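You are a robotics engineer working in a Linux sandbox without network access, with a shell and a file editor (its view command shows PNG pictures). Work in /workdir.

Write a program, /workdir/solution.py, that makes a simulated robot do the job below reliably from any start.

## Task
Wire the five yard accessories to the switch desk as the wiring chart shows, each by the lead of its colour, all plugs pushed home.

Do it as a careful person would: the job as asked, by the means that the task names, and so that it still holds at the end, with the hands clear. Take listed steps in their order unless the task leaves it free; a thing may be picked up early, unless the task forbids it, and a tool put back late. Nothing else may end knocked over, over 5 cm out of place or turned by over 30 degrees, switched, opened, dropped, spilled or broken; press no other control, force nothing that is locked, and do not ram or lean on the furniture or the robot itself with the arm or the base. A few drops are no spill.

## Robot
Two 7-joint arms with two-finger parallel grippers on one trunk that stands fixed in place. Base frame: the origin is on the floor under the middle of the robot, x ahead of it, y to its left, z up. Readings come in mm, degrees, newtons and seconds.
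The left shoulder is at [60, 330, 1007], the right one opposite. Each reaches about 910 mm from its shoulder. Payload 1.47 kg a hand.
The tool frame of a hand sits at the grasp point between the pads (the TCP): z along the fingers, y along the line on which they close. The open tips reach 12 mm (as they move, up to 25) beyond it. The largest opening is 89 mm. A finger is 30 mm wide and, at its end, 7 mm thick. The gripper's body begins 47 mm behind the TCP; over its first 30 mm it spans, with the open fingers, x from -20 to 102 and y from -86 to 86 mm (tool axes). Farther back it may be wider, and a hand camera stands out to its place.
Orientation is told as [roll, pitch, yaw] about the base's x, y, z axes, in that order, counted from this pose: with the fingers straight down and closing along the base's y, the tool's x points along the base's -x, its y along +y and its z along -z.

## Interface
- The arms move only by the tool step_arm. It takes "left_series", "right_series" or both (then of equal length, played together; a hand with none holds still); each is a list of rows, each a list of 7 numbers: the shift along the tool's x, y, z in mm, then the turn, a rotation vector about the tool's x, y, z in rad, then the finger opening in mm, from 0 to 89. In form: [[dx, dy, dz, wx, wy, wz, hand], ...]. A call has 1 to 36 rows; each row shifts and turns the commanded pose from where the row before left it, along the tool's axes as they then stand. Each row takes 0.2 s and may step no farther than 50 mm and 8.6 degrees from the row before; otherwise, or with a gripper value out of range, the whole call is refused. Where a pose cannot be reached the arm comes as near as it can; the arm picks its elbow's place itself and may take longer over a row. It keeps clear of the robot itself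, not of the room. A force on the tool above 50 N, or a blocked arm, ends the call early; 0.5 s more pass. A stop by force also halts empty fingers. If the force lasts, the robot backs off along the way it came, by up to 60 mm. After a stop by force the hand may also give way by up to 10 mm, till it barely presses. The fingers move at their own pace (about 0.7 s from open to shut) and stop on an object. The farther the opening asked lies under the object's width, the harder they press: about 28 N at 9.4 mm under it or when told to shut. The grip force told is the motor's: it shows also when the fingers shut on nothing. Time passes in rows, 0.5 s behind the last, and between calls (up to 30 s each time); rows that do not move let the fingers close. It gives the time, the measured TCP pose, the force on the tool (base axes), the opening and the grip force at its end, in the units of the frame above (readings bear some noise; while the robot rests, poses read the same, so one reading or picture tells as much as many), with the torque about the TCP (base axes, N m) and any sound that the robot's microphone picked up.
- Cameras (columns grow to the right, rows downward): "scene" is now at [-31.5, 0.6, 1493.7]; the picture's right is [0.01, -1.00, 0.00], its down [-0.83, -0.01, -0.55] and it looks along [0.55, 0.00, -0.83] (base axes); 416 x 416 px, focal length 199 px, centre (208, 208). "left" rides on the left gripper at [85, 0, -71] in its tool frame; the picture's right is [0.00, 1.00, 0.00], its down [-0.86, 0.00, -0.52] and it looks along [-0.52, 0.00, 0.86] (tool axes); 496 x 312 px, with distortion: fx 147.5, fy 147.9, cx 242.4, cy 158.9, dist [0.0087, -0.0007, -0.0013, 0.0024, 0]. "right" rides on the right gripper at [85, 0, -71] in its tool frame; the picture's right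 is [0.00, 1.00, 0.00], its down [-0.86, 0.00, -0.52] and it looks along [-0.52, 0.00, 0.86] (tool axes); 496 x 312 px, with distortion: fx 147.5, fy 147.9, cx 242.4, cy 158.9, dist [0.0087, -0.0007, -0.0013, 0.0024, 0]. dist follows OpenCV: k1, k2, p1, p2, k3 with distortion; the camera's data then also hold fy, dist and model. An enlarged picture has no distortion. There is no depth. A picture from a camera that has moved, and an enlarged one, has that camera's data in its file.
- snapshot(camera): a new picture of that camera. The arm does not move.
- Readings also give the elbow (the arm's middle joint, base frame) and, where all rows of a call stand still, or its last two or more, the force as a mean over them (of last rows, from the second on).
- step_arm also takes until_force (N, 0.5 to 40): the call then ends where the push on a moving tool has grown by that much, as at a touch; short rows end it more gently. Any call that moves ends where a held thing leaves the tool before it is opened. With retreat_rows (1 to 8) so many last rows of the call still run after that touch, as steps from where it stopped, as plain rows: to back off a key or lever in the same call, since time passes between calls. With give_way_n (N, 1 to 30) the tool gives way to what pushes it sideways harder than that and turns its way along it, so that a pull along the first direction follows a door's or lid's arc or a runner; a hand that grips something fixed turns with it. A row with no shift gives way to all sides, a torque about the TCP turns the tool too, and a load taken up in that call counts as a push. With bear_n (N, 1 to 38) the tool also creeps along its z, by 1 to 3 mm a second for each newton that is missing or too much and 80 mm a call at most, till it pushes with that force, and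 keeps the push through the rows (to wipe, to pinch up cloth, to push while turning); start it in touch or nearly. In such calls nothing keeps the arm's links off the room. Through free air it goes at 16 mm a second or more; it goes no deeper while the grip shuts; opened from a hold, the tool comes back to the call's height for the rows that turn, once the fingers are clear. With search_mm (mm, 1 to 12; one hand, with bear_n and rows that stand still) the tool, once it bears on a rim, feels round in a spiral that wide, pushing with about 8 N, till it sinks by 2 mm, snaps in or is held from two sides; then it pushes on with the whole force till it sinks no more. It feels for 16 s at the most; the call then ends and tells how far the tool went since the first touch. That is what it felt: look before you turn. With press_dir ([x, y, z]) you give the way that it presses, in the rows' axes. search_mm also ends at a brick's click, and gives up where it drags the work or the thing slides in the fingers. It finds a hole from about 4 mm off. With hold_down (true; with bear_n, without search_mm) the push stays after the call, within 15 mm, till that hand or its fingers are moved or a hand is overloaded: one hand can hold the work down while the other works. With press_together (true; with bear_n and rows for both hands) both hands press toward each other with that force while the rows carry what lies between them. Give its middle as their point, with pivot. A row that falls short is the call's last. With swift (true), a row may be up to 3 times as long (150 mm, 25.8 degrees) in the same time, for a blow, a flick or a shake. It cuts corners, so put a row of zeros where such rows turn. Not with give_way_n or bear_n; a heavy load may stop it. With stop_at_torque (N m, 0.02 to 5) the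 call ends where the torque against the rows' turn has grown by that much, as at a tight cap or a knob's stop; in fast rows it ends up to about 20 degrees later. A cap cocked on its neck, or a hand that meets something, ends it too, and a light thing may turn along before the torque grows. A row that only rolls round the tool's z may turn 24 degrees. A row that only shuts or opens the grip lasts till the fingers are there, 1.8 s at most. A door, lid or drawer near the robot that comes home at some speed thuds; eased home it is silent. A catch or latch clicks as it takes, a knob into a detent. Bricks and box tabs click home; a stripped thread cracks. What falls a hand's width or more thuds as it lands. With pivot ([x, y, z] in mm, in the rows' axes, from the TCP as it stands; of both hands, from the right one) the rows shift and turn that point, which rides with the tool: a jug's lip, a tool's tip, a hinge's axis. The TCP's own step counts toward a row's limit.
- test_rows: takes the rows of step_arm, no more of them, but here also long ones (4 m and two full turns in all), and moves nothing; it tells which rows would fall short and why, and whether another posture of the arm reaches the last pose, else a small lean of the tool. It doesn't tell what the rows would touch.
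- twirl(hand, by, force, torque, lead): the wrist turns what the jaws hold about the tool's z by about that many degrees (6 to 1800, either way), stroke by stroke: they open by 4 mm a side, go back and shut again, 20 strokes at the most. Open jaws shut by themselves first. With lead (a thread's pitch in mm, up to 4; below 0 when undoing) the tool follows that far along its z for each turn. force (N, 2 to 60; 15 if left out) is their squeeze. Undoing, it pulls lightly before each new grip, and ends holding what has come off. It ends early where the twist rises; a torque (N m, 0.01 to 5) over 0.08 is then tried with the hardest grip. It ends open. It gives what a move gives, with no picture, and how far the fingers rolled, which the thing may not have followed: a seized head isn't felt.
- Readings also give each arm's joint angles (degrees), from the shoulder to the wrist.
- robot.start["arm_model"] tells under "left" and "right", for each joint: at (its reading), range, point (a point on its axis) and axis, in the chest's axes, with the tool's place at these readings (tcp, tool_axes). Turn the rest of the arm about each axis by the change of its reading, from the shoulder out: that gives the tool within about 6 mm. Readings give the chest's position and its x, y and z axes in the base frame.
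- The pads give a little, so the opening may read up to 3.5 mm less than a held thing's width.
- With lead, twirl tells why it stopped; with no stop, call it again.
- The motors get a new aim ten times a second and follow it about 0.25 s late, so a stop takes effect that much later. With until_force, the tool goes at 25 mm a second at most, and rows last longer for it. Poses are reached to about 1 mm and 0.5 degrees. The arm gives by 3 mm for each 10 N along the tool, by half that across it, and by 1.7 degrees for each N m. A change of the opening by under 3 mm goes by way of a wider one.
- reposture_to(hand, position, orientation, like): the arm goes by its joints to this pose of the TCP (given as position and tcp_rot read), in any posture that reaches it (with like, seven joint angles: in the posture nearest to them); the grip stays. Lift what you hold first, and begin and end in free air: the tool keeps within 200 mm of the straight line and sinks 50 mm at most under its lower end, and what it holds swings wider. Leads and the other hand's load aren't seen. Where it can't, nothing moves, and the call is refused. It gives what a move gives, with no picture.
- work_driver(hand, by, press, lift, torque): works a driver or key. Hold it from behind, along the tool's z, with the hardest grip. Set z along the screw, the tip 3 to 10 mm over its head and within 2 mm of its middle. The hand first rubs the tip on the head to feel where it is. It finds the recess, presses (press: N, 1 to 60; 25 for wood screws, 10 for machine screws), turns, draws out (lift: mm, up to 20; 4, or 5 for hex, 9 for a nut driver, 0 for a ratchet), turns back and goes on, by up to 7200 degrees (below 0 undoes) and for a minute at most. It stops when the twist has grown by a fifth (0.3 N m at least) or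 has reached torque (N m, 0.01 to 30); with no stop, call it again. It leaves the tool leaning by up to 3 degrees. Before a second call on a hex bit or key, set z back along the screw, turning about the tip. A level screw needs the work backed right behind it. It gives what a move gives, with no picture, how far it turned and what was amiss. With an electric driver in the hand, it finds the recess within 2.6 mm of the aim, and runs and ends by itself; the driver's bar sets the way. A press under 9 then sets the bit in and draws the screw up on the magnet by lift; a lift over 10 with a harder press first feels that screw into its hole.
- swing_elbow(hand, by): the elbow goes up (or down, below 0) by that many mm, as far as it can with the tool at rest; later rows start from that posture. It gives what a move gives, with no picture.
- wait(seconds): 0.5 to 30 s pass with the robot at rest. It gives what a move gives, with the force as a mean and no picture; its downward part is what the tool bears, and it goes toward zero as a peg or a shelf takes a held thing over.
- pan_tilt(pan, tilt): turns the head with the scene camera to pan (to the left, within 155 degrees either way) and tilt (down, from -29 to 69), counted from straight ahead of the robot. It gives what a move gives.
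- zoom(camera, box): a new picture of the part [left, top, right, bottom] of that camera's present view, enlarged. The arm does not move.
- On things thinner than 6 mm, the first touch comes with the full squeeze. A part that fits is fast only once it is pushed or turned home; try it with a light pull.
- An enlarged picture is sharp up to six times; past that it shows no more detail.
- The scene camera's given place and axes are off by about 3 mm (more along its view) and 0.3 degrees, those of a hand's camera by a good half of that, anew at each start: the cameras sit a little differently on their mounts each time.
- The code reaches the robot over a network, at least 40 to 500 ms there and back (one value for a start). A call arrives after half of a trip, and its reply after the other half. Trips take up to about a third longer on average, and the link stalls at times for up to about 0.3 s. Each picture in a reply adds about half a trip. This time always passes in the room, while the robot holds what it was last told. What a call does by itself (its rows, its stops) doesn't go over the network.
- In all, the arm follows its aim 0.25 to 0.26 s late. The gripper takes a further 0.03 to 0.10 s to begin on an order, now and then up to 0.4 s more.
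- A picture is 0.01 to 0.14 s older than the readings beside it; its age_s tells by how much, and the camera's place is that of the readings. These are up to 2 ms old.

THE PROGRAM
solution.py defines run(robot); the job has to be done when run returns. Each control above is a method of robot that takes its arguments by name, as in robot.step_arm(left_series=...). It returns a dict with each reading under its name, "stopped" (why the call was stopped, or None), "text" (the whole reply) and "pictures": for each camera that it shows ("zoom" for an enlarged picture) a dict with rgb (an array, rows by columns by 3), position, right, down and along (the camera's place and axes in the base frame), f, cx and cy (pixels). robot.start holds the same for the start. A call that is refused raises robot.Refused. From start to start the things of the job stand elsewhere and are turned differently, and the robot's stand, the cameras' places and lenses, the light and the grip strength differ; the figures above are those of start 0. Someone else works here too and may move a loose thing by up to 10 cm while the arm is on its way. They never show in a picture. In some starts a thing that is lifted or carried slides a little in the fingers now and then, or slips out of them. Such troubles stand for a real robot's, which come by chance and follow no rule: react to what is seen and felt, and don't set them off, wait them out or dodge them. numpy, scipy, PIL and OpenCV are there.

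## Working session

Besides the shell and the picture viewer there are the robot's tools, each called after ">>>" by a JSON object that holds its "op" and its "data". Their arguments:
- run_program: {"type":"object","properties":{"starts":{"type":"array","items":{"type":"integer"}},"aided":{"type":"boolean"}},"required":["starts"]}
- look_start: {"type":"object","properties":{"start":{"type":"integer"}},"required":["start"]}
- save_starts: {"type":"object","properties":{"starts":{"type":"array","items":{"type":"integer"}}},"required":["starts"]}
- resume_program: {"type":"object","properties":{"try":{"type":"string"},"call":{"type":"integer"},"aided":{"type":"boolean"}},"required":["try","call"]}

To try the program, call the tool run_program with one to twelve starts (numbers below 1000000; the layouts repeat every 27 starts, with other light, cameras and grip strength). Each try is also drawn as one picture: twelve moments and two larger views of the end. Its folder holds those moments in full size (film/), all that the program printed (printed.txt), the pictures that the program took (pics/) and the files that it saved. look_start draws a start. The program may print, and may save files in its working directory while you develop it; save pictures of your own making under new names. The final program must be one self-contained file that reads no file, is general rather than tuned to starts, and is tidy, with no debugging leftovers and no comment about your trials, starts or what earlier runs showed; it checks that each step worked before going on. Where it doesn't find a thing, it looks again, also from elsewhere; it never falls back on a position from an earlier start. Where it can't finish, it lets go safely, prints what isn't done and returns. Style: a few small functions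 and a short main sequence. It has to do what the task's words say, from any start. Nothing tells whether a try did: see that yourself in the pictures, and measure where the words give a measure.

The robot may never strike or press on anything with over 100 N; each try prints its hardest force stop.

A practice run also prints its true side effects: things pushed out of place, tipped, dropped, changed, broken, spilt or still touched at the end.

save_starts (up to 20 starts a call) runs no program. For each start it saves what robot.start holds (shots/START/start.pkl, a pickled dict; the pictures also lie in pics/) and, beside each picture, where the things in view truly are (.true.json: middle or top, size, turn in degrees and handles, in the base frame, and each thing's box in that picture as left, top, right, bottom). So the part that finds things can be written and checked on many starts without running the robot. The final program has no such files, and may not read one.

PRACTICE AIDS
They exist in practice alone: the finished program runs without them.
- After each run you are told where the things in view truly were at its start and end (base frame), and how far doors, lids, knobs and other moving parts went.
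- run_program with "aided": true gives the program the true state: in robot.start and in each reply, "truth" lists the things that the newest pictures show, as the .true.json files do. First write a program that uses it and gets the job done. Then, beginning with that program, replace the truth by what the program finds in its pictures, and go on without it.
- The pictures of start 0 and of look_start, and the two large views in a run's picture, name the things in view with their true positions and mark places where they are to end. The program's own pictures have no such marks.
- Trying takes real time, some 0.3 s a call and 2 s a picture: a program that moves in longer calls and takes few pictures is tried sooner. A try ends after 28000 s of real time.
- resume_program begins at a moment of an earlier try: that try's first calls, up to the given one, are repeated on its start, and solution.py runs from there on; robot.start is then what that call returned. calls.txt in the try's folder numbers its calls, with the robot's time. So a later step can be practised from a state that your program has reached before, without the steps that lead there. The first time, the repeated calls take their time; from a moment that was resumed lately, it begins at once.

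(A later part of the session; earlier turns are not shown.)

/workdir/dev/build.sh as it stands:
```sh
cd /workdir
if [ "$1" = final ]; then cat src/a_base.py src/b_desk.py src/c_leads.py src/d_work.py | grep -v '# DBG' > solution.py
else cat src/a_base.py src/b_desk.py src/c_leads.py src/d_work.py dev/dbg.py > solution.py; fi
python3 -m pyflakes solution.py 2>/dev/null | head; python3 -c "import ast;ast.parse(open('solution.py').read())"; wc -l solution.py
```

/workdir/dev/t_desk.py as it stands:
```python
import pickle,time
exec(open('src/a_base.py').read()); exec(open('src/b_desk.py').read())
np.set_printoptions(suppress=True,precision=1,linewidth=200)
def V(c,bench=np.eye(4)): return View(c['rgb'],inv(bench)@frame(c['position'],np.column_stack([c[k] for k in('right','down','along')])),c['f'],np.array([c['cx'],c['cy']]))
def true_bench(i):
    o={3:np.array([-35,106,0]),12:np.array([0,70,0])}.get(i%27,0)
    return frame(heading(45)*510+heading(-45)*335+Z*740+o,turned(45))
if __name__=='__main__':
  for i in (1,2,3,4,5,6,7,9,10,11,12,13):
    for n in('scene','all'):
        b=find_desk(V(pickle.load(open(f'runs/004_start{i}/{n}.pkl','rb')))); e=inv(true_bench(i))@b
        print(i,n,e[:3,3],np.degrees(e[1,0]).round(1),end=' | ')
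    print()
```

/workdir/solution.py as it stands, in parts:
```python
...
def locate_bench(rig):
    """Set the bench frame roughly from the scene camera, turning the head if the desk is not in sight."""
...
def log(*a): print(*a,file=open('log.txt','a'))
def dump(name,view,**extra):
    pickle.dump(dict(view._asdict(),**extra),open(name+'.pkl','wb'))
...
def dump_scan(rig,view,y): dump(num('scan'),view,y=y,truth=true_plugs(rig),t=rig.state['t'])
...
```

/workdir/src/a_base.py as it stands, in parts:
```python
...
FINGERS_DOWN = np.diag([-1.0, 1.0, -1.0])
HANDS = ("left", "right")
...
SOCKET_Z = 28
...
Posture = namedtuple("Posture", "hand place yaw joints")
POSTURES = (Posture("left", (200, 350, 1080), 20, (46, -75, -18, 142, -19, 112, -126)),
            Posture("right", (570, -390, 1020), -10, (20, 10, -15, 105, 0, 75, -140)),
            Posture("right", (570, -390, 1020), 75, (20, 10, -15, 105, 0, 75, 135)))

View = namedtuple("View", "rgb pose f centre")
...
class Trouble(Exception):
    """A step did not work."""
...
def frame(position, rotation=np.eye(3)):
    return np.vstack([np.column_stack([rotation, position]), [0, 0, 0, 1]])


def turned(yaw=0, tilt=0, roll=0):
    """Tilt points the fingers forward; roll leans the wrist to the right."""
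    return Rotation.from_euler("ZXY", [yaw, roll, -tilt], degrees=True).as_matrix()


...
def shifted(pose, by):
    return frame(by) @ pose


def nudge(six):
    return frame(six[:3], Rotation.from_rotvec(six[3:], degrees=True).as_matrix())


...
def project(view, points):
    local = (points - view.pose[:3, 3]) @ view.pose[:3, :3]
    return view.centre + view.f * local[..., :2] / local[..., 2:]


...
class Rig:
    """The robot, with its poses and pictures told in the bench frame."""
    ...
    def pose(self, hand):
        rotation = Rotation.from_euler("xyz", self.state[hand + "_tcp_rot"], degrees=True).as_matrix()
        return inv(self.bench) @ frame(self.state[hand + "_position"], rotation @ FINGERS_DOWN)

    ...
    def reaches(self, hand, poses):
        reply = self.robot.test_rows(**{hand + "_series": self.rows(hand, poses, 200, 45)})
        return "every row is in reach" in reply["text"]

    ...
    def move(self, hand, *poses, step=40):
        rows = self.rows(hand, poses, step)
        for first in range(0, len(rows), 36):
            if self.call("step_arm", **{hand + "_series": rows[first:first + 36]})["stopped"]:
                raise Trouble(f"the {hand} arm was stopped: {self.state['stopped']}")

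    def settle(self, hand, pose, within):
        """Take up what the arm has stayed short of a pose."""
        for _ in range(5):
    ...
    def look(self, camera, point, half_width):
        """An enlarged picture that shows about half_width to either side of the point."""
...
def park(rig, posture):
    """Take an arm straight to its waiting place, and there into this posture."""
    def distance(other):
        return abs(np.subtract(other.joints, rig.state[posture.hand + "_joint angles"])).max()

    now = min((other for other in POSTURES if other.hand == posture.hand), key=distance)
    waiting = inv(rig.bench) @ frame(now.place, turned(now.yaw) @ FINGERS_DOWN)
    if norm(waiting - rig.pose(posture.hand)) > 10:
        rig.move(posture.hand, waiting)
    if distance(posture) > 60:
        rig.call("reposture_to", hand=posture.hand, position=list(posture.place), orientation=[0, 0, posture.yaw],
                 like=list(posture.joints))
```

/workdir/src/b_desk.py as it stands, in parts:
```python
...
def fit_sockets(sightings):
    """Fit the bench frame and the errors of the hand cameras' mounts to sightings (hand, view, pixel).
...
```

View /workdir/start0/pics/000_scene.png

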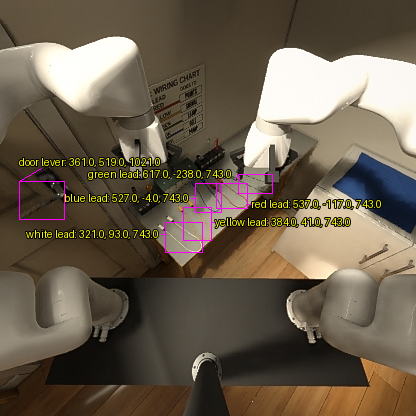

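```bash
cd /workdir; ls runs/015_start27 runs/015_start27/film | head -100; cat runs/015_start27/log.txt | head -80; cat dev/pm.py; cat dev/t_plug.py; cat dev/kin.py
```

```text
runs/015_start27:
bend0.pkl
calls.txt
end00.pkl
film
film.png
hang00.pkl
log.txt
moves.txt
pics
pre00.pkl
pre01.pkl
pre02.pkl
printed.txt
scan00.pkl
scan01.pkl
scan02.pkl
scan03.pkl
scan04.pkl
scan05.pkl
scan06.pkl
scan07.pkl
scan08.pkl
scan09.pkl
scan10.pkl
scan11.pkl
scan12.pkl
scan13.pkl
scan14.pkl
scan15.pkl
scan16.pkl
scan17.pkl
scan18.pkl
scan19.pkl
scan20.pkl
scan21.pkl
scan22.pkl
scan23.pkl
scan24.pkl
scan25.pkl
scan26.pkl
scan27.pkl
scan28.pkl
scan29.pkl
scan30.pkl
scan31.pkl
sight00.pkl
sight01.pkl
sight02.pkl
sight03.pkl
sight04.pkl
sight05.pkl
sight06.pkl
sight07.pkl
sight08.pkl
sight09.pkl
sight10.pkl
sight11.pkl
sight12.pkl
sight13.pkl
sight14.pkl
sight15.pkl
sight16.pkl
sight17.pkl
sight18.pkl
sight19.pkl
sight20.pkl
sight21.pkl
sight22.pkl
sight23.pkl
sight24.pkl
sight25.pkl
sight26.pkl
sight27.pkl
sight28.pkl
sight29.pkl
solution.py

runs/015_start27/film:
00_0s.png
01_18s.png
02_47s.png
03_77s.png
04_102s.png
05_132s.png
06_167s.png
07_208s.png
08_264s.png
09_327s.png
10_406s.png
11_490s.png
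survey 24 [-272.2 -212.1 -151.8  -75.9  -37.9    0.    38.1   75.9  152.1  212.1] 0.36 [-3.7  7.2  2.5] [ 1.7  3.  -3.6] [-0.5  0.5  0.7] [597.2 123.3 742.5]
{'red': [np.float64(75.88722521724685), np.float64(-151.79531997104567)], 'yellow': [np.float64(212.12805144555975), np.float64(38.07871505364666)], 'green': [np.float64(0.0), np.float64(-212.12362634460004)], 'blue': [np.float64(152.14409816408562), np.float64(-37.94233719017361)], 'white': [np.float64(-75.89719622335446), np.float64(-272.24770526458303)]}
scan0 t=30 r(-103,-102,0|1.5) r(-104,-154,0|1.4) y(-96,95,-10|1.4) y(-106,44,-10|1.4) g(-146,-213,20|1.3) g(-131,-265,10|1.3) b(-27,-47,-20|1.5) b(-42,-97,-20|1.4) w(-111,215,10|1.6) w(-105,163,10|1.6)
aside -9 18.247017 [-275.1  194.2    0. ]
  bend 0.28 [ 1. -1.  0.]
  HEARD 80 ["right joints allow a turn about the tool's z of: [360.0, 0.0]", 'heard: thud, thud']
scan1 t=88 r(-103,-102,0|1.5) r(-104,-154,0|1.4) y(-96,95,-10|1.4) y(-107,44,-10|1.4) g(-146,-213,20|1.2) g(-132,-263,20|1.3) b(-28,-47,-20|1.4) b(-42,-97,-20|1.4)
plan 53.1 yellow [-107.    44.     6.5] -10.0 -> 38
grip left -126 tilt 8 roll 0
  sight00 off [3. 0. 0.] 0 score 1.64 err [2.3 0.1 3. ] 2 tilt 90
  hold [-11.   -0.2  22.8] [ 0.5  8.  -0.1] 13.3
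  pre00 [-13.8   0.6   0.2] [0.1 8.  0. ] ('yellow', array([-27.9,  38.8,  26.5]), np.float64(-0.07376173066913339), 90)
  push 0 [ 2.2 -0.   0.1] True
  push 1 [ 2.2 -0.1  0.2] False
  sight01 off [2. 0. 0.] 0 score 1.67 err [ 1.1 -0.   2.5] 0 tilt 90
scan2 t=128 r(-103,-102,0|1.5) r(-104,-154,0|1.4) y(-96,95,-10|1.5) g(-146,-213,20|1.3) g(-132,-263,20|1.3) b(-28,-46,-20|1.5) b(-43,-96,-20|1.4)
plan 52.9 yellow [-96.   95.    6.5] -10.0 -> 212
grip left -126 tilt 8 roll 0
  sight02 off [3. 0. 0.] 0 score 1.66 err [2.  0.2 3. ] 2 tilt 90
  hold [-12.    0.7  23.2] [-0.1  8.   0. ] 12.9
  pre01 [-13.5   0.   -0.5] [-0.1  7.9  0. ] ('yellow', array([-28.3, 212.1,  24.5]), np.float64(-0.07376173066913339), 90)
  push 0 [2.5 0.  0.3] True
  push 1 [2.5 0.1 0.4] False
  sight03 off [3. 0. 0.] 0 score 1.67 err [ 2.6 -0.6  2.5] 0 tilt 90
scan3 t=164 r(-104,-101,0|1.5) r(-104,-154,0|1.4) g(-146,-213,20|1.3) g(-131,-265,10|1.3) b(-27,-47,-20|1.4) b(-43,-96,-20|1.4)
plan 53.3 blue [-43.  -96.    6.5] -20.0 -> -38
grip left -126 tilt 8 roll 0
  sight04 off [3. 0. 0.] 3 score 1.65 err [ 0.8 -0.5  3. ] -1 tilt 90
  hold [-11.4  -0.5  23.2] [0.2 8.3 0.3] 12.8
  pre02 [-14.   -0.   -0.3] [-0.1  8.2 -0.1] ('blue', array([-27.3, -38.2,  26.5]), np.float64(-0.07376173066913339), 90)
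  push 0 [ 1.5  0.3 -0.7] True
  push 1 [ 1.8  0.1 -0.3] False
  sight05 off [2. 0. 0.] 0 score 1.43 err [ 1.9 -0.4  2.5] 0 tilt 89
scan4 t=205 r(-103,-102,0|1.5) r(-104,-154,0|1.4) g(-146,-213,20|1.3) g(-131,-265,10|1.3) b(-30,-46,-20|1.2)
plan 39.0 blue [-30.  -46.    6.5] -20.0 -> 152
grip left -126 tilt 8 roll 0
  sight06 off [5. 0. 0.] 3 score 0.93 err [ 0.8 -0.7  3. ] -1 tilt 90
TROUBLE the fingers did not get down beside the blue plug
scan5 t=228 r(-103,-102,0|1.5) r(-104,-154,0|1.4) g(-145,-215,10|1.3) g(-132,-263,20|1.3) b(-29,-46,-20|1.2)
plan 39.3 blue [-29.  -46.    6.5] -20.0 -> 152
grip left -126 tilt 8 roll 0
  sight07 off [-10.   4.   0.] 3 score 1.02 err [-13.2   3.3   3. ] 0 tilt 90
  sight08 off [14. -5.  0.] -3 score 1.02 err [ 0.8 -1.7  3. ] -3 tilt 90
  sight09 off [-14.   4.   0.] 0 score 1.02 err [-13.2   2.3   3. ] -3 tilt 90
TROUBLE the fingers did not get down beside the blue plug
scan6 t=250 r(-103,-102,0|1.5) r(-104,-154,0|1.4) g(-146,-213,20|1.3) g(-132,-263,20|1.3) b(-29,-46,-20|1.2)
plan 39.3 blue [-29.  -46.    6.5] -20.0 -> 152
grip left -126 tilt 8 roll 0
  sight10 off [-10.   3.   0.] 0 score 1.01 err [-12.4   3.    3. ] -3 tilt 90
  sight11 off [14. -4.  0.] 0 score 1.06 err [ 1.6 -1.   3. ] -3 tilt 90
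  sight12 off [-14.   4.   0.] 0 score 1.00 err [-12.4   3.    3. ] -3 tilt 90
TROUBLE the fingers did not get down beside the blue plug
scan7 t=275 r(-103,-102,0|1.5) r(-104,-154,0|1.4) g(-146,-213,20|1.3) g(-132,-263,20|1.3) b(-29,-46,-20|1.1)
plan 39.3 blue [-29.  -46.    6.5] -20.0 -> 152
grip left -126 tilt 8 roll 0
  sight13 off [-11.   3.   0.] 0 score 1.01 err [-13.4   3.    3. ] -3 tilt 90
  sight14 off [15. -4.  0.] 0 score 1.07 err [ 1.6 -1.   3. ] -3 tilt 90
  sight15 off [-15.   4.   0.] 0 score 1.01 err [-13.4   3.    3. ] -3 tilt 90
TROUBLE the fingers did not get down beside the blue plug
scan8 t=300 r(-103,-102,0|1.5) r(-104,-154,0|1.4) g(-146,-213,20|1.3) g(-131,-265,10|1.3) b(-29,-46,-20|1.1)
plan 39.1 blue [-29.  -46.    6.5] -20.0 -> 152
grip left -126 tilt 8 roll 0
  sight16 off [-11.   3.   0.] 0 score 1.01 err [-13.4   3.    3. ] -3 tilt 90
  sight17 off [15. -4.  0.] 0 score 0.99 err [ 1.6 -1.   3. ] -3 tilt 90
  sight18 off [-14.   4.   0.] 0 score 1.00 err [-12.4   3.    3. ] -3 tilt 90
TROUBLE the fingers did not get down beside the blue plug
scan9 t=324 r(-103,-102,0|1.5) r(-104,-154,0|1.4) g(-146,-213,20|1.3) g(-131,-265,10|1.3) b(-29,-46,-20|1.1)
plan 39.1 blue [-29.  -46.    6.5] -20.0 -> 152
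grip left -126 tilt 8 roll 0
  sight19 off [-11.   3.   0.] 0 score 1.01 err [-14.2   3.7   3. ] -3 tilt 90
  sight20 off [1. 0. 0.] 0 score 0.96 err [-13.2   3.7   3. ] -3 tilt 90
TROUBLE the fingers did not get down beside the blue plug
scan10 t=351 r(-104,-101,0|1.5) r(-104,-154,0|1.4) g(-145,-215,10|1.3) g(-132,-263,20|1.3) b(-27,-47,-20|1.1)
plan 40.0 blue [-27.  -47.    6.5] -20.0 -> 152
grip left -126 tilt 8 roll 0
  sight21 off [ 2. -1.  0.] 0 score 1.19 err [ 0.8 -1.3  3. ] -2 tilt 90
TROUBLE the fingers did not get down beside the blue plug
scan11 t=374 r(-104,-101,0|1.5) r(-104,-154,0|1.4) g(-146,-213,20|1.3) g(-132,-263,20|1.3) b(-28,-47,-20|1.1)
plan 40.0 blue [-28.  -47.    6.5] -20.0 -> 152
grip left -126 tilt 8 roll 0
import sys,cv2,numpy as np,pickle
# usage: pm.py cols scale files(pkl or png)...
cols=int(sys.argv[1]); sc=float(sys.argv[2]); fs=sys.argv[3:]
ims=[pickle.load(open(f,'rb'))['rgb'][:,:,::-1] if f.endswith('pkl') else cv2.imread(f) for f in fs]; H=max(i.shape[0] for i in ims); W=max(i.shape[1] for i in ims)
out=np.zeros((H*((len(ims)+cols-1)//cols),W*cols,3),np.uint8)
for k,(i,f) in enumerate(zip(ims,fs)):
    i=i.copy(); cv2.putText(i,f.split('start')[-1].split('tmp/')[-1][:-4],(3,14),0,.5,(0,255,255),1)
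    out[k//cols*H:k//cols*H+i.shape[0],k%cols*W:k%cols*W+i.shape[1]]=i
cv2.imwrite('/workdir/dev/m.png',cv2.resize(out,None,fx=sc,fy=sc,interpolation=cv2.INTER_AREA if sc<1 else cv2.INTER_CUBIC))
import glob,sys,json
__name__='x'; exec(open('dev/t_desk.py').read()); exec(open('src/c_leads.py').read())
def truth_plugs(T,bench):
    T=T['things'] if isinstance(T,dict) else T; yb=np.degrees(np.arctan2(bench[1,0],bench[0,0]))
    return [Plug(t['name'].split()[0],(inv(bench)@[*t['centre'],1])[:3],t['yaw']-90-yb,t.get('tilt',90)) for t in T if t['name'].endswith('plug')]
def report(tag,found,true):
    o=[]; used=set()
    for t in true:
        c=[(norm((p.place-t.place)[:2]),i) for i,p in enumerate(found) if p.colour==t.colour]
        if not c or min(c)[0]>18: o.append(t.colour[0]+':MISS'); continue
        d,i=min(c); p=found[i]; used.add(i); dy=(p.yaw-t.yaw+180)%360-180
        o.append(f'{t.colour[0]}{p.score:.2f}'+(f'!{dy:.0f}' if abs(dy)>12 else ''))
    print(tag,' '.join(o),'| false',[f'{p.colour[0]}{p.score:.2f}@{p.place[0]:.0f},{p.place[1]:.0f}' for i,p in enumerate(found) if i not in used][:4])
if sys.argv[1:]==['s']:
  for i in (1,2,3,4,5,6,7,9,10,11,12,13):
    b=true_bench(i); v=V(pickle.load(open(f'runs/004_start{i}/all.pkl','rb')),b)
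    t=time.time(); f=[]
    for y in (90,-250):
        f+=find_plugs(v,grid(span(-150,160),span(y,170),PLUG_RADIUS),COLOURS,range(-180,180,10))
    f=sorted([p for p in f if p.place[0]<-4],key=lambda p:-p.score)
    report(i,f,truth_plugs(json.load(open(f'shots/{i}/pics/000_scene.true.json')),b))
  print(time.time()-t)
if sys.argv[1:]==['t']:
  for i in (1,2,3,4,5,6,7,9,10,11,12,13):
    b=true_bench(i); v=V(pickle.load(open(f'runs/004_start{i}/all.pkl','rb')),b)
    pts=grid(span(-180,200),span(-50,380),PLUG_RADIUS); f=find_plugs(v,pts,COLOURS,range(-180,180,10))
    pts=grid(span(-180,200),span(-50,380),2); im=sample(v,pts); maps=cable_maps(v,pts); out=np.clip(np.exp(im)-8,0,255).astype(np.uint8)[:,:,::-1].copy()
    o=[]
    for c in COLOURS:
        a,b_=[p for p in f if p.colour==c][:2]; t=time.time(); L=maps[c]; path=trace_cable(L,pts,a,b_); o.append((int(100*value_at(L,pts,path).mean()),round(norm(path[-1]-tail(b_)))))
        for q in path: cv2.circle(out,tuple(int(x) for x in (q-pts[0,0])[1::-1].round()),1,(255,0,255),-1)
    print(i,o,round(time.time()-t,2)); cv2.imwrite(f'/tmp/lay{i:02}.png',out[::-1,::-1])
import numpy as np,pickle
from scipy.spatial.transform import Rotation as Rot
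from scipy.optimize import least_squares
M=pickle.load(open('/workdir/shots/0/start.pkl','rb'))['arm_model']
def fk(h,q):
    m=M[h]; R=np.eye(3); t=np.zeros(3); pts=[]
    for i in range(7):
        p=np.array(m['point'][i]); a=np.array(m['axis'][i]); pts.append(R@p+t+[0,0,1007])
        Ri=Rot.from_rotvec(a*np.radians(q[i]-m['at'][i])).as_matrix()
        t=R@(p-Ri@p)+t; R=R@Ri
    return R@np.array(m['tcp'])+t+[0,0,1007],R@np.array(m['tool_axes']).T,pts
def ik(h,p,R,q0=None):
    m=M[h]; lo,hi=np.array(m['range']).T; q0=np.array(m['at'] if q0 is None else q0)
    def f(q):
        pp,RR,_=fk(h,q); return np.r_[pp-p,300*Rot.from_matrix(RR@R.T).as_rotvec(),0.003*(q-q0)]
    r=least_squares(f,q0,bounds=(lo,hi)); return r.x,np.linalg.norm(r.fun[:6])
```

```bash
cd /workdir; cat dev/t_desk.py | head -30; python3 dev/t_plug.py t; python3 dev/pm.py 3 0.8 /tmp/lay*.png
```

```text
import pickle,time
exec(open('src/a_base.py').read()); exec(open('src/b_desk.py').read())
np.set_printoptions(suppress=True,precision=1,linewidth=200)
def V(c,bench=np.eye(4)): return View(c['rgb'],inv(bench)@frame(c['position'],np.column_stack([c[k] for k in('right','down','along')])),c['f'],np.array([c['cx'],c['cy']]))
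def true_bench(i):
    o={3:np.array([-35,106,0]),12:np.array([0,70,0])}.get(i%27,0)
    return frame(heading(45)*510+heading(-45)*335+Z*740+o,turned(45))
if __name__=='__main__':
  for i in (1,2,3,4,5,6,7,9,10,11,12,13):
    for n in('scene','all'):
        b=find_desk(V(pickle.load(open(f'runs/004_start{i}/{n}.pkl','rb')))); e=inv(true_bench(i))@b
        print(i,n,e[:3,3],np.degrees(e[1,0]).round(1),end=' | ')
    print()
1 [(59, 2), (57, 9), (30, 3), (53, 9), (67, 3)] 0.53
2 [(55, 5), (55, 3), (28, 9), (61, 5), (72, 3)] 0.39
3 [(54, 5), (61, 4), (21, 6), (53, 10), (76, 5)] 0.54
4 [(56, 9), (60, 6), (13, 10), (60, 11), (74, 8)] 0.55
5 [(59, 6), (56, 1), (14, 9), (52, 7), (70, 1)] 0.53
6 [(61, 4), (60, 1), (13, 7), (64, 4), (70, 4)] 0.52
7 [(49, 9), (52, 3), (33, 5), (66, 4), (71, 4)] 0.53
9 [(54, 10), (53, 2), (29, 3), (57, 5), (67, 2)] 0.54
10 [(57, 6), (53, 2), (29, 8), (63, 3), (59, 1)] 0.43
11 [(57, 5), (58, 4), (16, 6), (54, 9), (74, 2)] 0.51
12 [(53, 9), (58, 3), (13, 15), (57, 7), (71, 8)] 0.52
13 [(52, 6), (61, 3), (25, 8), (48, 7), (76, 4)] 0.37
```

View /workdir/dev/m.png

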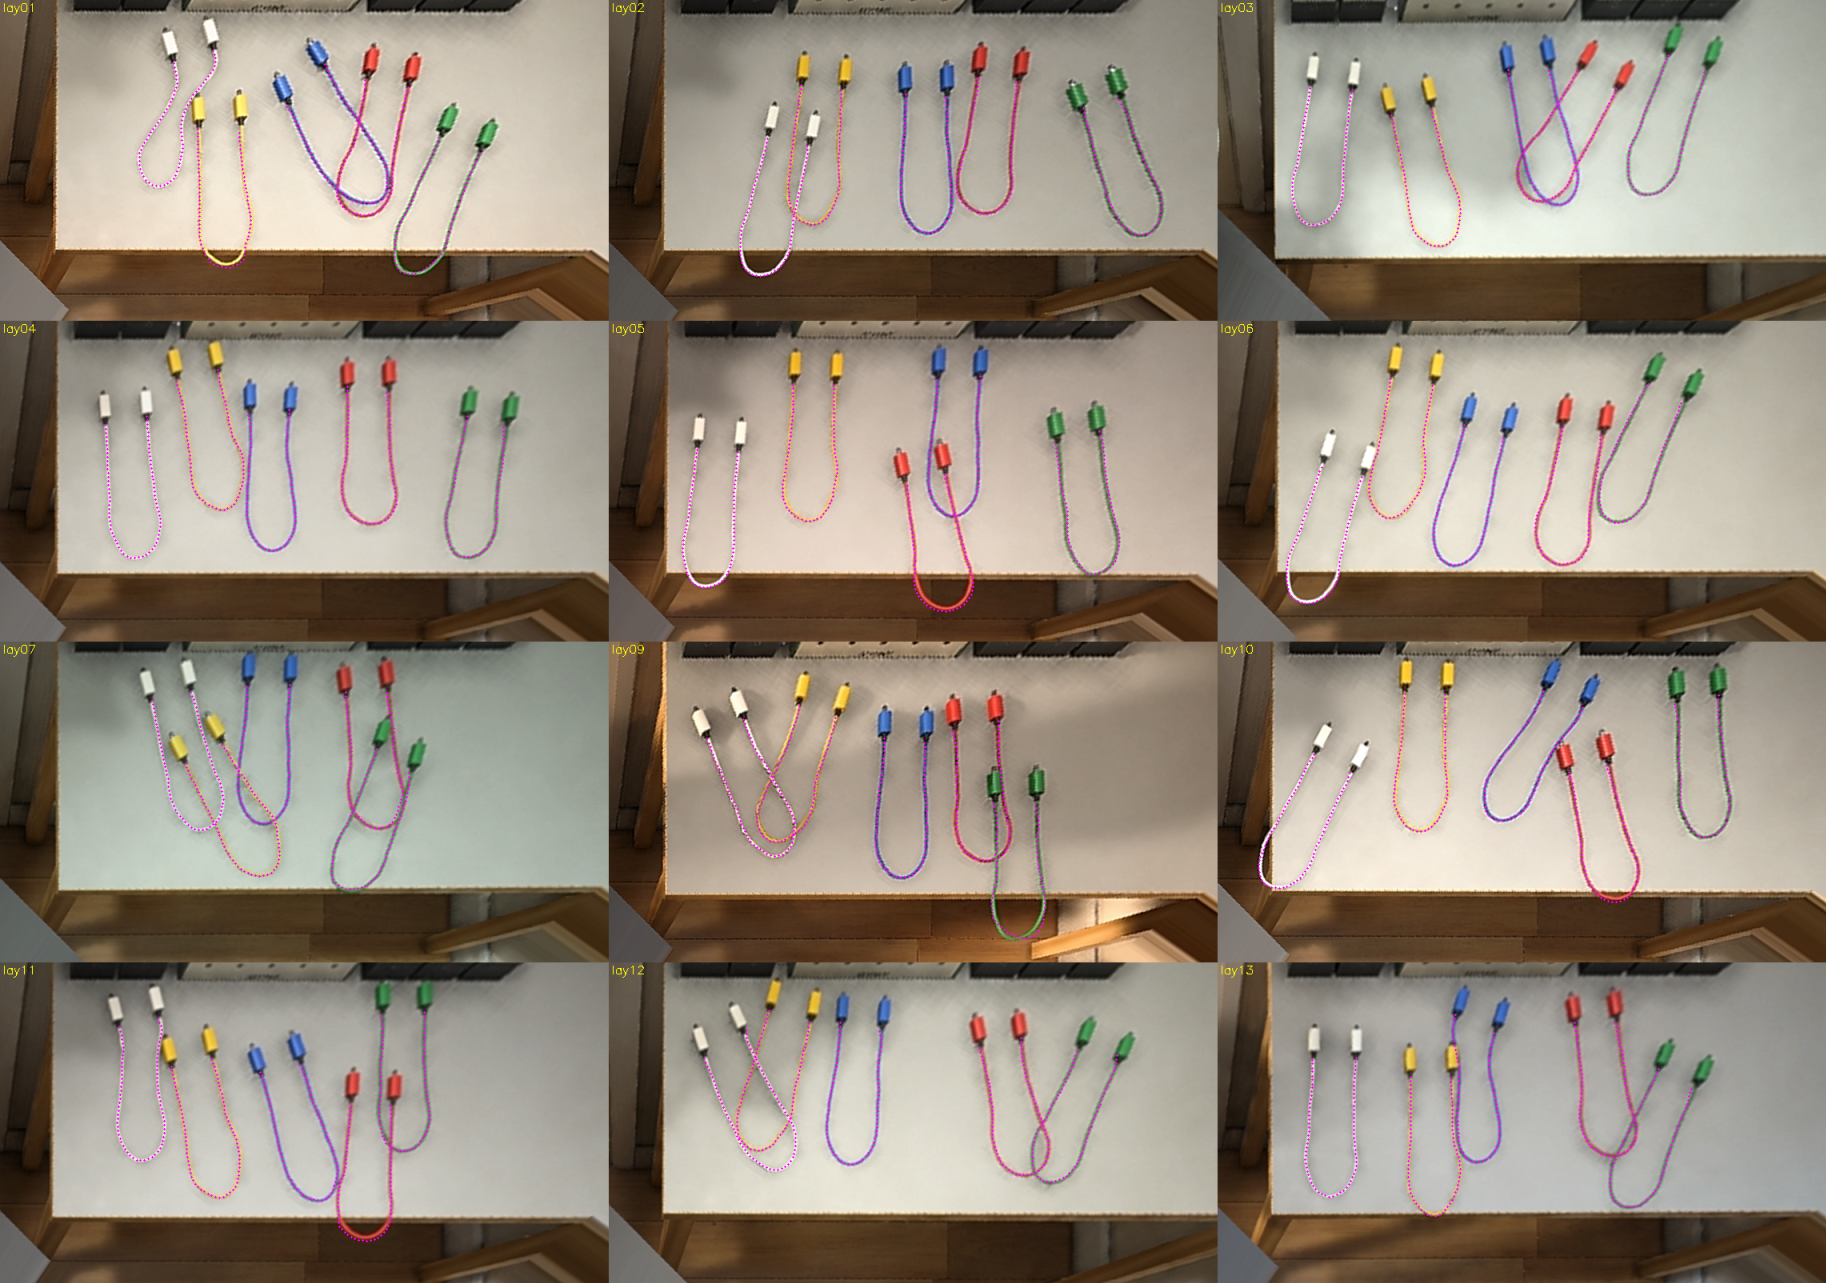

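```bash
cd /workdir; r=runs/015_start27; python3 dev/pm.py 3 1 $r/bend0.pkl $r/sight00.pkl $r/sight01.pkl $r/pre00.pkl $r/sight06.pkl $r/pre02.pkl $r/scan00.pkl $r/scan08.pkl $r/hang00.pkl; cat dev/t_fit.py; cat dev/x2.py | head -40
```

```text
import glob,sys
__name__='x'; exec(open('dev/t_desk.py').read()); DEBUG=1
SURVEY = {"left": [(180, 0, 30), (60, -25, 30), (0, 25, 10),(-60,0,20)], "right": [(-215, -15, 30), (-170, -45, 30), (-40, -10, 10),(-100,-25,20)]}
np.set_printoptions(precision=2)
def LV(f):
    p=pickle.load(open(f,'rb')); return View(p['rgb'],p['pose'],p['f'],p['centre']),p
for d in sys.argv[1:]:
    sg=[]
    for h in HANDS:
        for k in range(4):
            v,p=LV(f'{d}/{h}{k}.pkl'); sg+=[(h,v,q) for q in find_rings(v,SURVEY[h][k][0])]
    b,e,ys,w=fit_sockets(sg); b=p['bench']@b@frame([0,ys[5],0]); E=inv(true_bench(int(d.split('start')[1])))@b
    print(d,ys-ys[5],w.round(2),E[:3,3],np.degrees(E[1,0]).round(2))
    views=[]
    for h in HANDS:
        for k in range(4):
            v,p=LV(f'{d}/{h}{k}.pkl'); views.append(v._replace(pose=inv(b)@p['bench']@v.pose@e[h]))
    labels={round(y):label_of(views,y) for y in ys-ys[5]}
    v,p=LV(f'{d}/chart.pkl'); print(read_chart(v._replace(pose=inv(b)@p['bench']@v.pose),labels))
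for i in (1,2,3,4,5,6,7,9,10,11,12,13):
    print(i,read_chart(V(pickle.load(open(f'runs/004_start{i}/chart.pkl','rb')),true_bench(i)),labels)==dict(red=[76,-152],yellow=[212,38],green=[0,-212],blue=[152,-38],white=[-76,-272]))
def run(robot):
    rig=Rig(robot); rig.bench=frame(heading(45)*510+heading(-45)*335+Z*740,turned(45)); h='right'
    park(rig,POSTURES[0])
    def J(t): log(t,np.round(rig.state[h+'_joint angles']),(inv(rig.bench)@[*rig.state[h+'_elbow'],1])[:3].round(),rig.pose(h)[:3,3],ypr(rig.pose(h)))
    for place in ([640,-400,1000],):
        rig.move(h,inv(rig.bench)@frame(place,turned(-40)@FINGERS_DOWN)); J('straight')
        for yaw,j7 in ((75,135),(-40,-140)):
            rig.call('reposture_to',hand=h,position=place,orientation=[0,0,yaw],like=[0,25,0,80,0,75,j7]); J(yaw)
    film(rig,'park')
    sh=np.array([-701,59,0.])
    for z in (30,130,230,280):
        o=[]
        for yaw,tilt in ((-45,0),(-45,15),(-45,30),(-45,45),(-130,0)):
            lo,hi=550,900
            for _ in range(6):
                m=(lo+hi)/2
                if rig.reaches(h,[frame(sh+heading(-42)*m+Z*z,turned(yaw,tilt)@FINGERS_DOWN)]): lo=m
                else: hi=m
            o.append(round(lo))
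        log(z,o)
    for spot,yaw in (([-275,194,0],-150),([-200,100,0],-60)):
        T=frame(spot,turned(yaw))@frame(25*Z,FINGERS_DOWN)
        rig.move(h,frame([-170,-100,200],turned(-70)@FINGERS_DOWN),shifted(T,110*Z)); J('hover')
        rig.move(h,shifted(T,40*Z)); J('low')
        rig.move(h,shifted(T,[80,0,240])); J('top')
        rig.move(h,frame([-165,-370,265],turned(-45,30)@FINGERS_DOWN),step=20); J('far')
        rig.move(h,frame([-280,-500,60],turned(-45,15)@FINGERS_DOWN),step=20); J('end')
        rig.move(h,inv(rig.bench)@frame(place,turned(-40)@FINGERS_DOWN)); J('park')
```

View /workdir/dev/m.png

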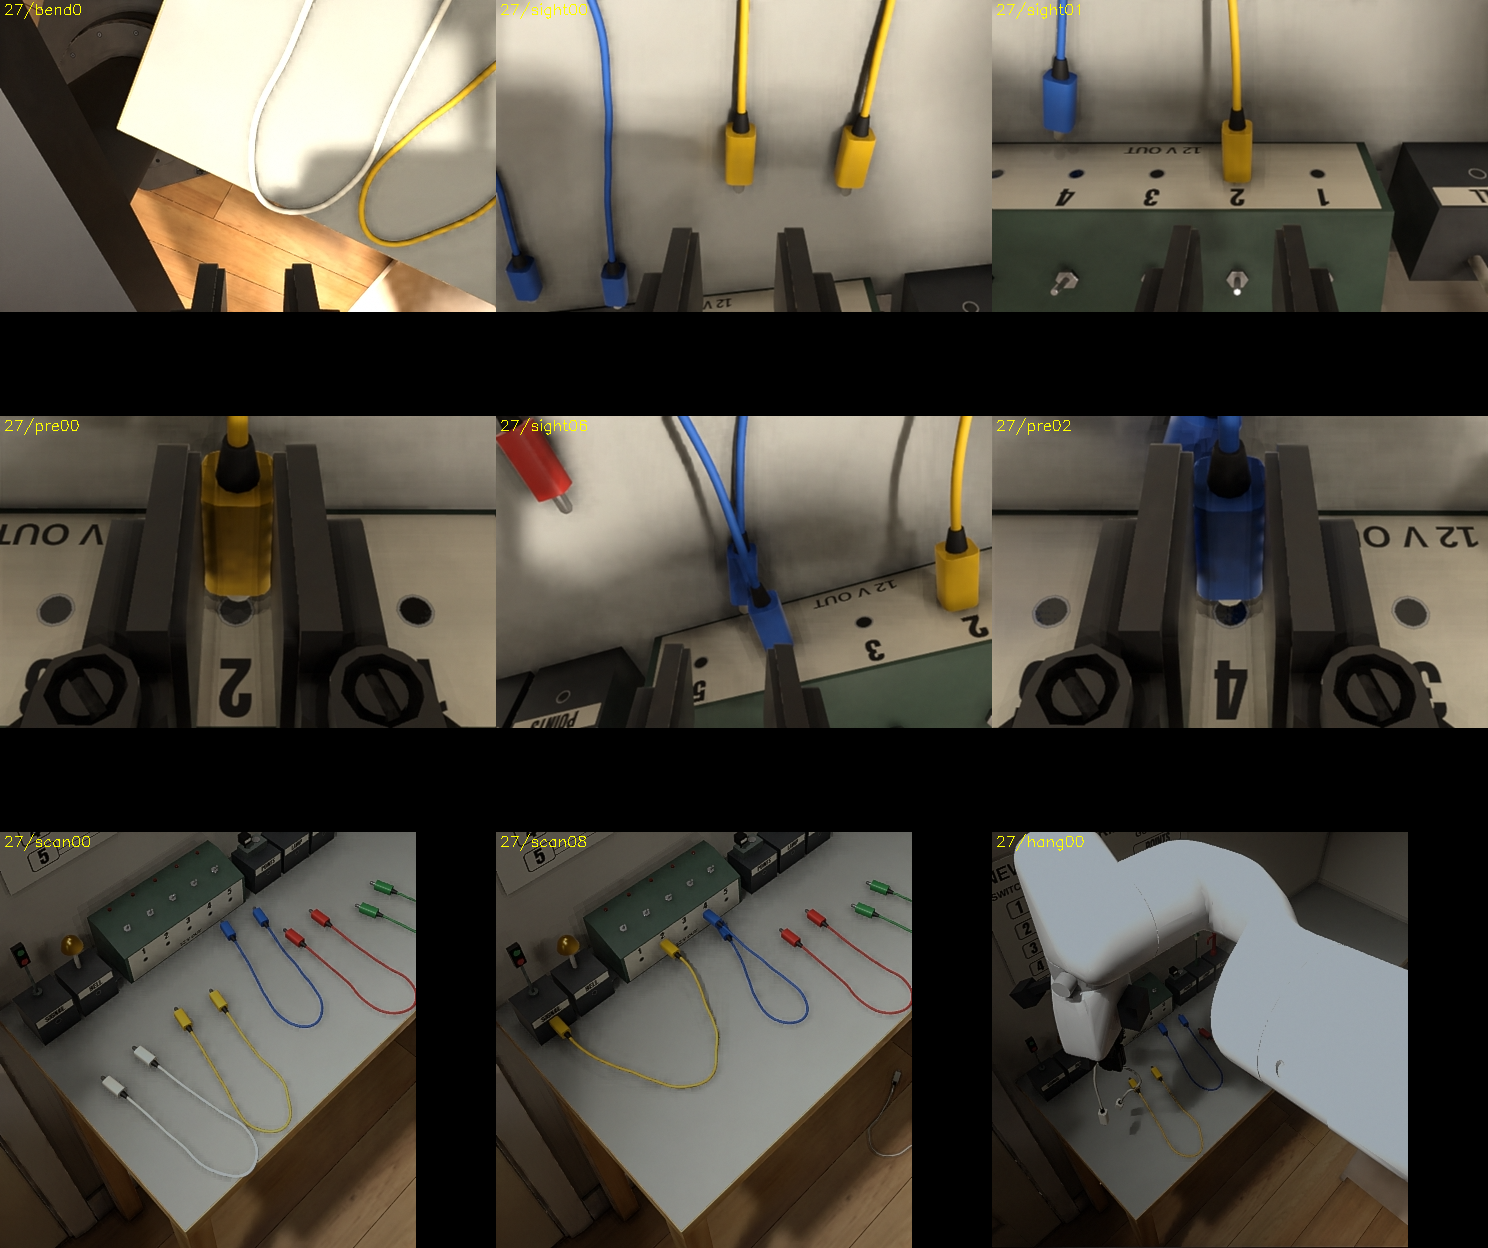

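```bash
cd /workdir; cat > dev/t_cond.py <<'E'
__name__='x'; exec(open('dev/t_desk.py').read())
mount=frame([85,0,-71],np.column_stack([[0,1,0],[-.857,0,-.515],[-.515,0,.857]]))
YS=np.array([212,152,76,38,0,-38,-76,-152,-212,-272]); rng=np.random.default_rng(0)
def trial(st,noise=0.12):
    err={h:nudge(rng.normal(size=6)*[2,2,2,.18,.18,.18]) for h in HANDS}; sg=[]
    for h,ss in zip(HANDS,st):
        for y,yaw,tilt,roll,d in ss:
            t=np.array([0,y,33.]); p=frame([0,0,0],turned(yaw,tilt,roll)@FINGERS_DOWN); p=shifted(p,t-(p@mount@[0,0,d,1])[:3])
            v=View(None,p@mount,248*d/110,np.array([248,156])); tv=v._replace(pose=v.pose@err[h])
            for Y_ in YS:
                q=project(tv,np.array([0,Y_,28])+[0,*rng.normal(size=2)*noise])
                if min(*q,*([496,312]-q))>15: sg.append((h,v,q))
    b,e,ys,w=fit_sockets(sg); return [b[0,3],b[2,3],len(sg)]
def tips(st):
    for ss in st:
        for y,yaw,tilt,roll,d in ss:
            t=np.array([0,y,33.]); p=frame([0,0,0],turned(yaw,tilt,roll)@FINGERS_DOWN); p=shifted(p,t-(p@mount@[0,0,d,1])[:3]); print('   ',(y,yaw,tilt,roll),'tcp',p[:3,3].round(),'cam',(p@mount)[:3,3].round())
sets={'old':([(180,0,30,0,205),(50,-25,30,0,205),(-20,25,12,0,205)],[(-215,-15,30,0,205),(-170,-45,30,0,205),(-40,-10,12,0,205)]),
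'roll':([(180,0,30,0,205),(50,-25,30,25,205),(0,25,30,-30,205),(0,0,0,0,205)],[(-215,-15,30,0,205),(-170,-45,30,0,205),(-20,-30,30,30,205),(0,0,0,0,205)]),
'tilt':([(180,0,30,0,205),(50,-35,42,0,205),(0,35,42,0,205),(0,0,0,0,205)],[(-215,-15,30,0,205),(-170,-45,30,0,205),(-20,-10,42,0,205),(0,0,0,0,205)]),
'both':([(180,0,30,0,205),(50,-35,40,20,205),(0,35,40,-20,205),(0,0,0,0,205)],[(-215,-15,30,0,205),(-170,-45,30,0,205),(-20,-30,40,20,205),(0,0,0,0,205)]),
'both2':([(180,0,30,0,205),(50,-35,40,-20,205),(0,35,40,20,205),(0,0,0,0,205)],[(-215,-15,30,0,205),(-170,-45,30,0,205),(-20,-30,40,-20,205),(0,0,0,0,205)]),
}
for k,st in sets.items():
    r=np.array([trial(st) for _ in range(20)]); print(k,np.sqrt((r**2).mean(0)).round(2))
tips(sets['both'])
E
time python3 dev/t_cond.py
```

```text
old [ 0.1  0.3 24.3]
roll [ 0.1  0.1 34.2]
tilt [ 0.   0.1 35.3]
both [ 0.1  0.1 36.7]
both2 [ 0.1  0.1 38.5]
    (180, 0, 30, 0) tcp [-70. 180. 113.] cam [-179.  180.  132.]
    (50, -35, 40, 20) tcp [-81.  79.  96.] cam [-172.  142.   96.]
    (0, 35, 40, -20) tcp [-81. -29.  96.] cam [-172.  -92.   96.]
    (0, 0, 0, 0) tcp [-21.   0. 138.] cam [-106.    0.  209.]
    (-215, -15, 30, 0) tcp [ -68. -197.  113.] cam [-173. -169.  132.]
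    (-170, -45, 30, 0) tcp [ -50. -120.  113.] cam [-127.  -43.  132.]
    (-20, -30, 40, 20) tcp [-83.   2.  96.] cam [-179.   57.   96.]
    (0, 0, 0, 0) tcp [-21.   0. 138.] cam [-106.    0.  209.]
real	0m32.411s
user	0m32.140s
sys	0m0.168s
```

```bash
cd /workdir; python3 dev/t_fit.py runs/014_start34 | head -2
python3 - <<'E'
import re
s=open('src/a_base.py').read()
s=s.replace('''Posture("right", (570, -390, 1020), -10, (20, 10, -15, 105, 0, 75, -140)),
            Posture("right", (570, -390, 1020), 75, (20, 10, -15, 105, 0, 75, 135)))''','''Posture("right", (640, -400, 1000), -40, (-15, 23, 10, 83, -5, 75, -144)),
            Posture("right", (640, -400, 1000), 75, (-29, 24, 28, 83, -12, 76, 105)))''')
s=s.replace('''                raise Trouble(f"the {hand} arm was stopped: {self.state['stopped']}")
''','''                raise Trouble(f"the {hand} arm was stopped: {self.state['stopped']}")
        if norm(self.pose(hand)[:3, 3] - poses[-1][:3, 3]) > 12:
            raise Trouble(f"the {hand} arm fell short of its aim")
''')
s=s.replace("if distance(posture) > 60:","if distance(posture) > 45:")
open('src/a_base.py','w').write(s)
E
cat > dev/x3.py <<'E'
ST={'left':[(180,0,30,0),(50,-35,42,0),(50,-25,30,25),(0,35,42,0),(0,25,30,-30),(0,0,0,0),(-20,25,12,0)],
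'right':[(-215,-15,30,0),(-170,-45,30,0),(-20,-10,42,0),(-20,-30,30,30),(0,-10,0,0),(-40,-10,12,0)]}
def run(robot):
    rig=Rig(robot)
    for p in POSTURES[:2]: park(rig,p)
    locate_bench(rig)
    for posture in POSTURES[:2]:
        hand=posture.hand
        for k,(y,yaw,tilt,roll) in enumerate(ST[hand]):
            target, pose = np.array([0, y, SOCKET_Z + 5]), frame([0, 0, 0], turned(yaw, tilt, roll) @ FINGERS_DOWN)
            pose=shifted(pose, target - (pose @ rig.mount[hand] @ [0, 0, 205, 1])[:3])
            if not rig.reaches(hand,[pose]): log('no',hand,k); continue
            rig.move(hand, pose)
            dump(f'{hand}{k}',rig.look(hand, target, 110),bench=rig.bench,y=y,tcp=rig.pose(hand))
        park(rig,posture)
    for y in (90,-290): dump_scan(rig,rig.look("scene", [-140, y, 0], 260),y)
E
bash dev/build.sh; cat dev/x3.py >> solution.py
```

```text
runs/014_start34 [-272.4  -212.31 -152.41  -76.34  -38.16    0.     37.95   75.87  151.66  211.85] 0.41 [-0.23  1.38  0.32] 0.01
{'red': [76, -152], 'yellow': [212, 38], 'green': [0, -212], 'blue': [152, -38], 'white': [-76, -272]}
812 solution.py
```

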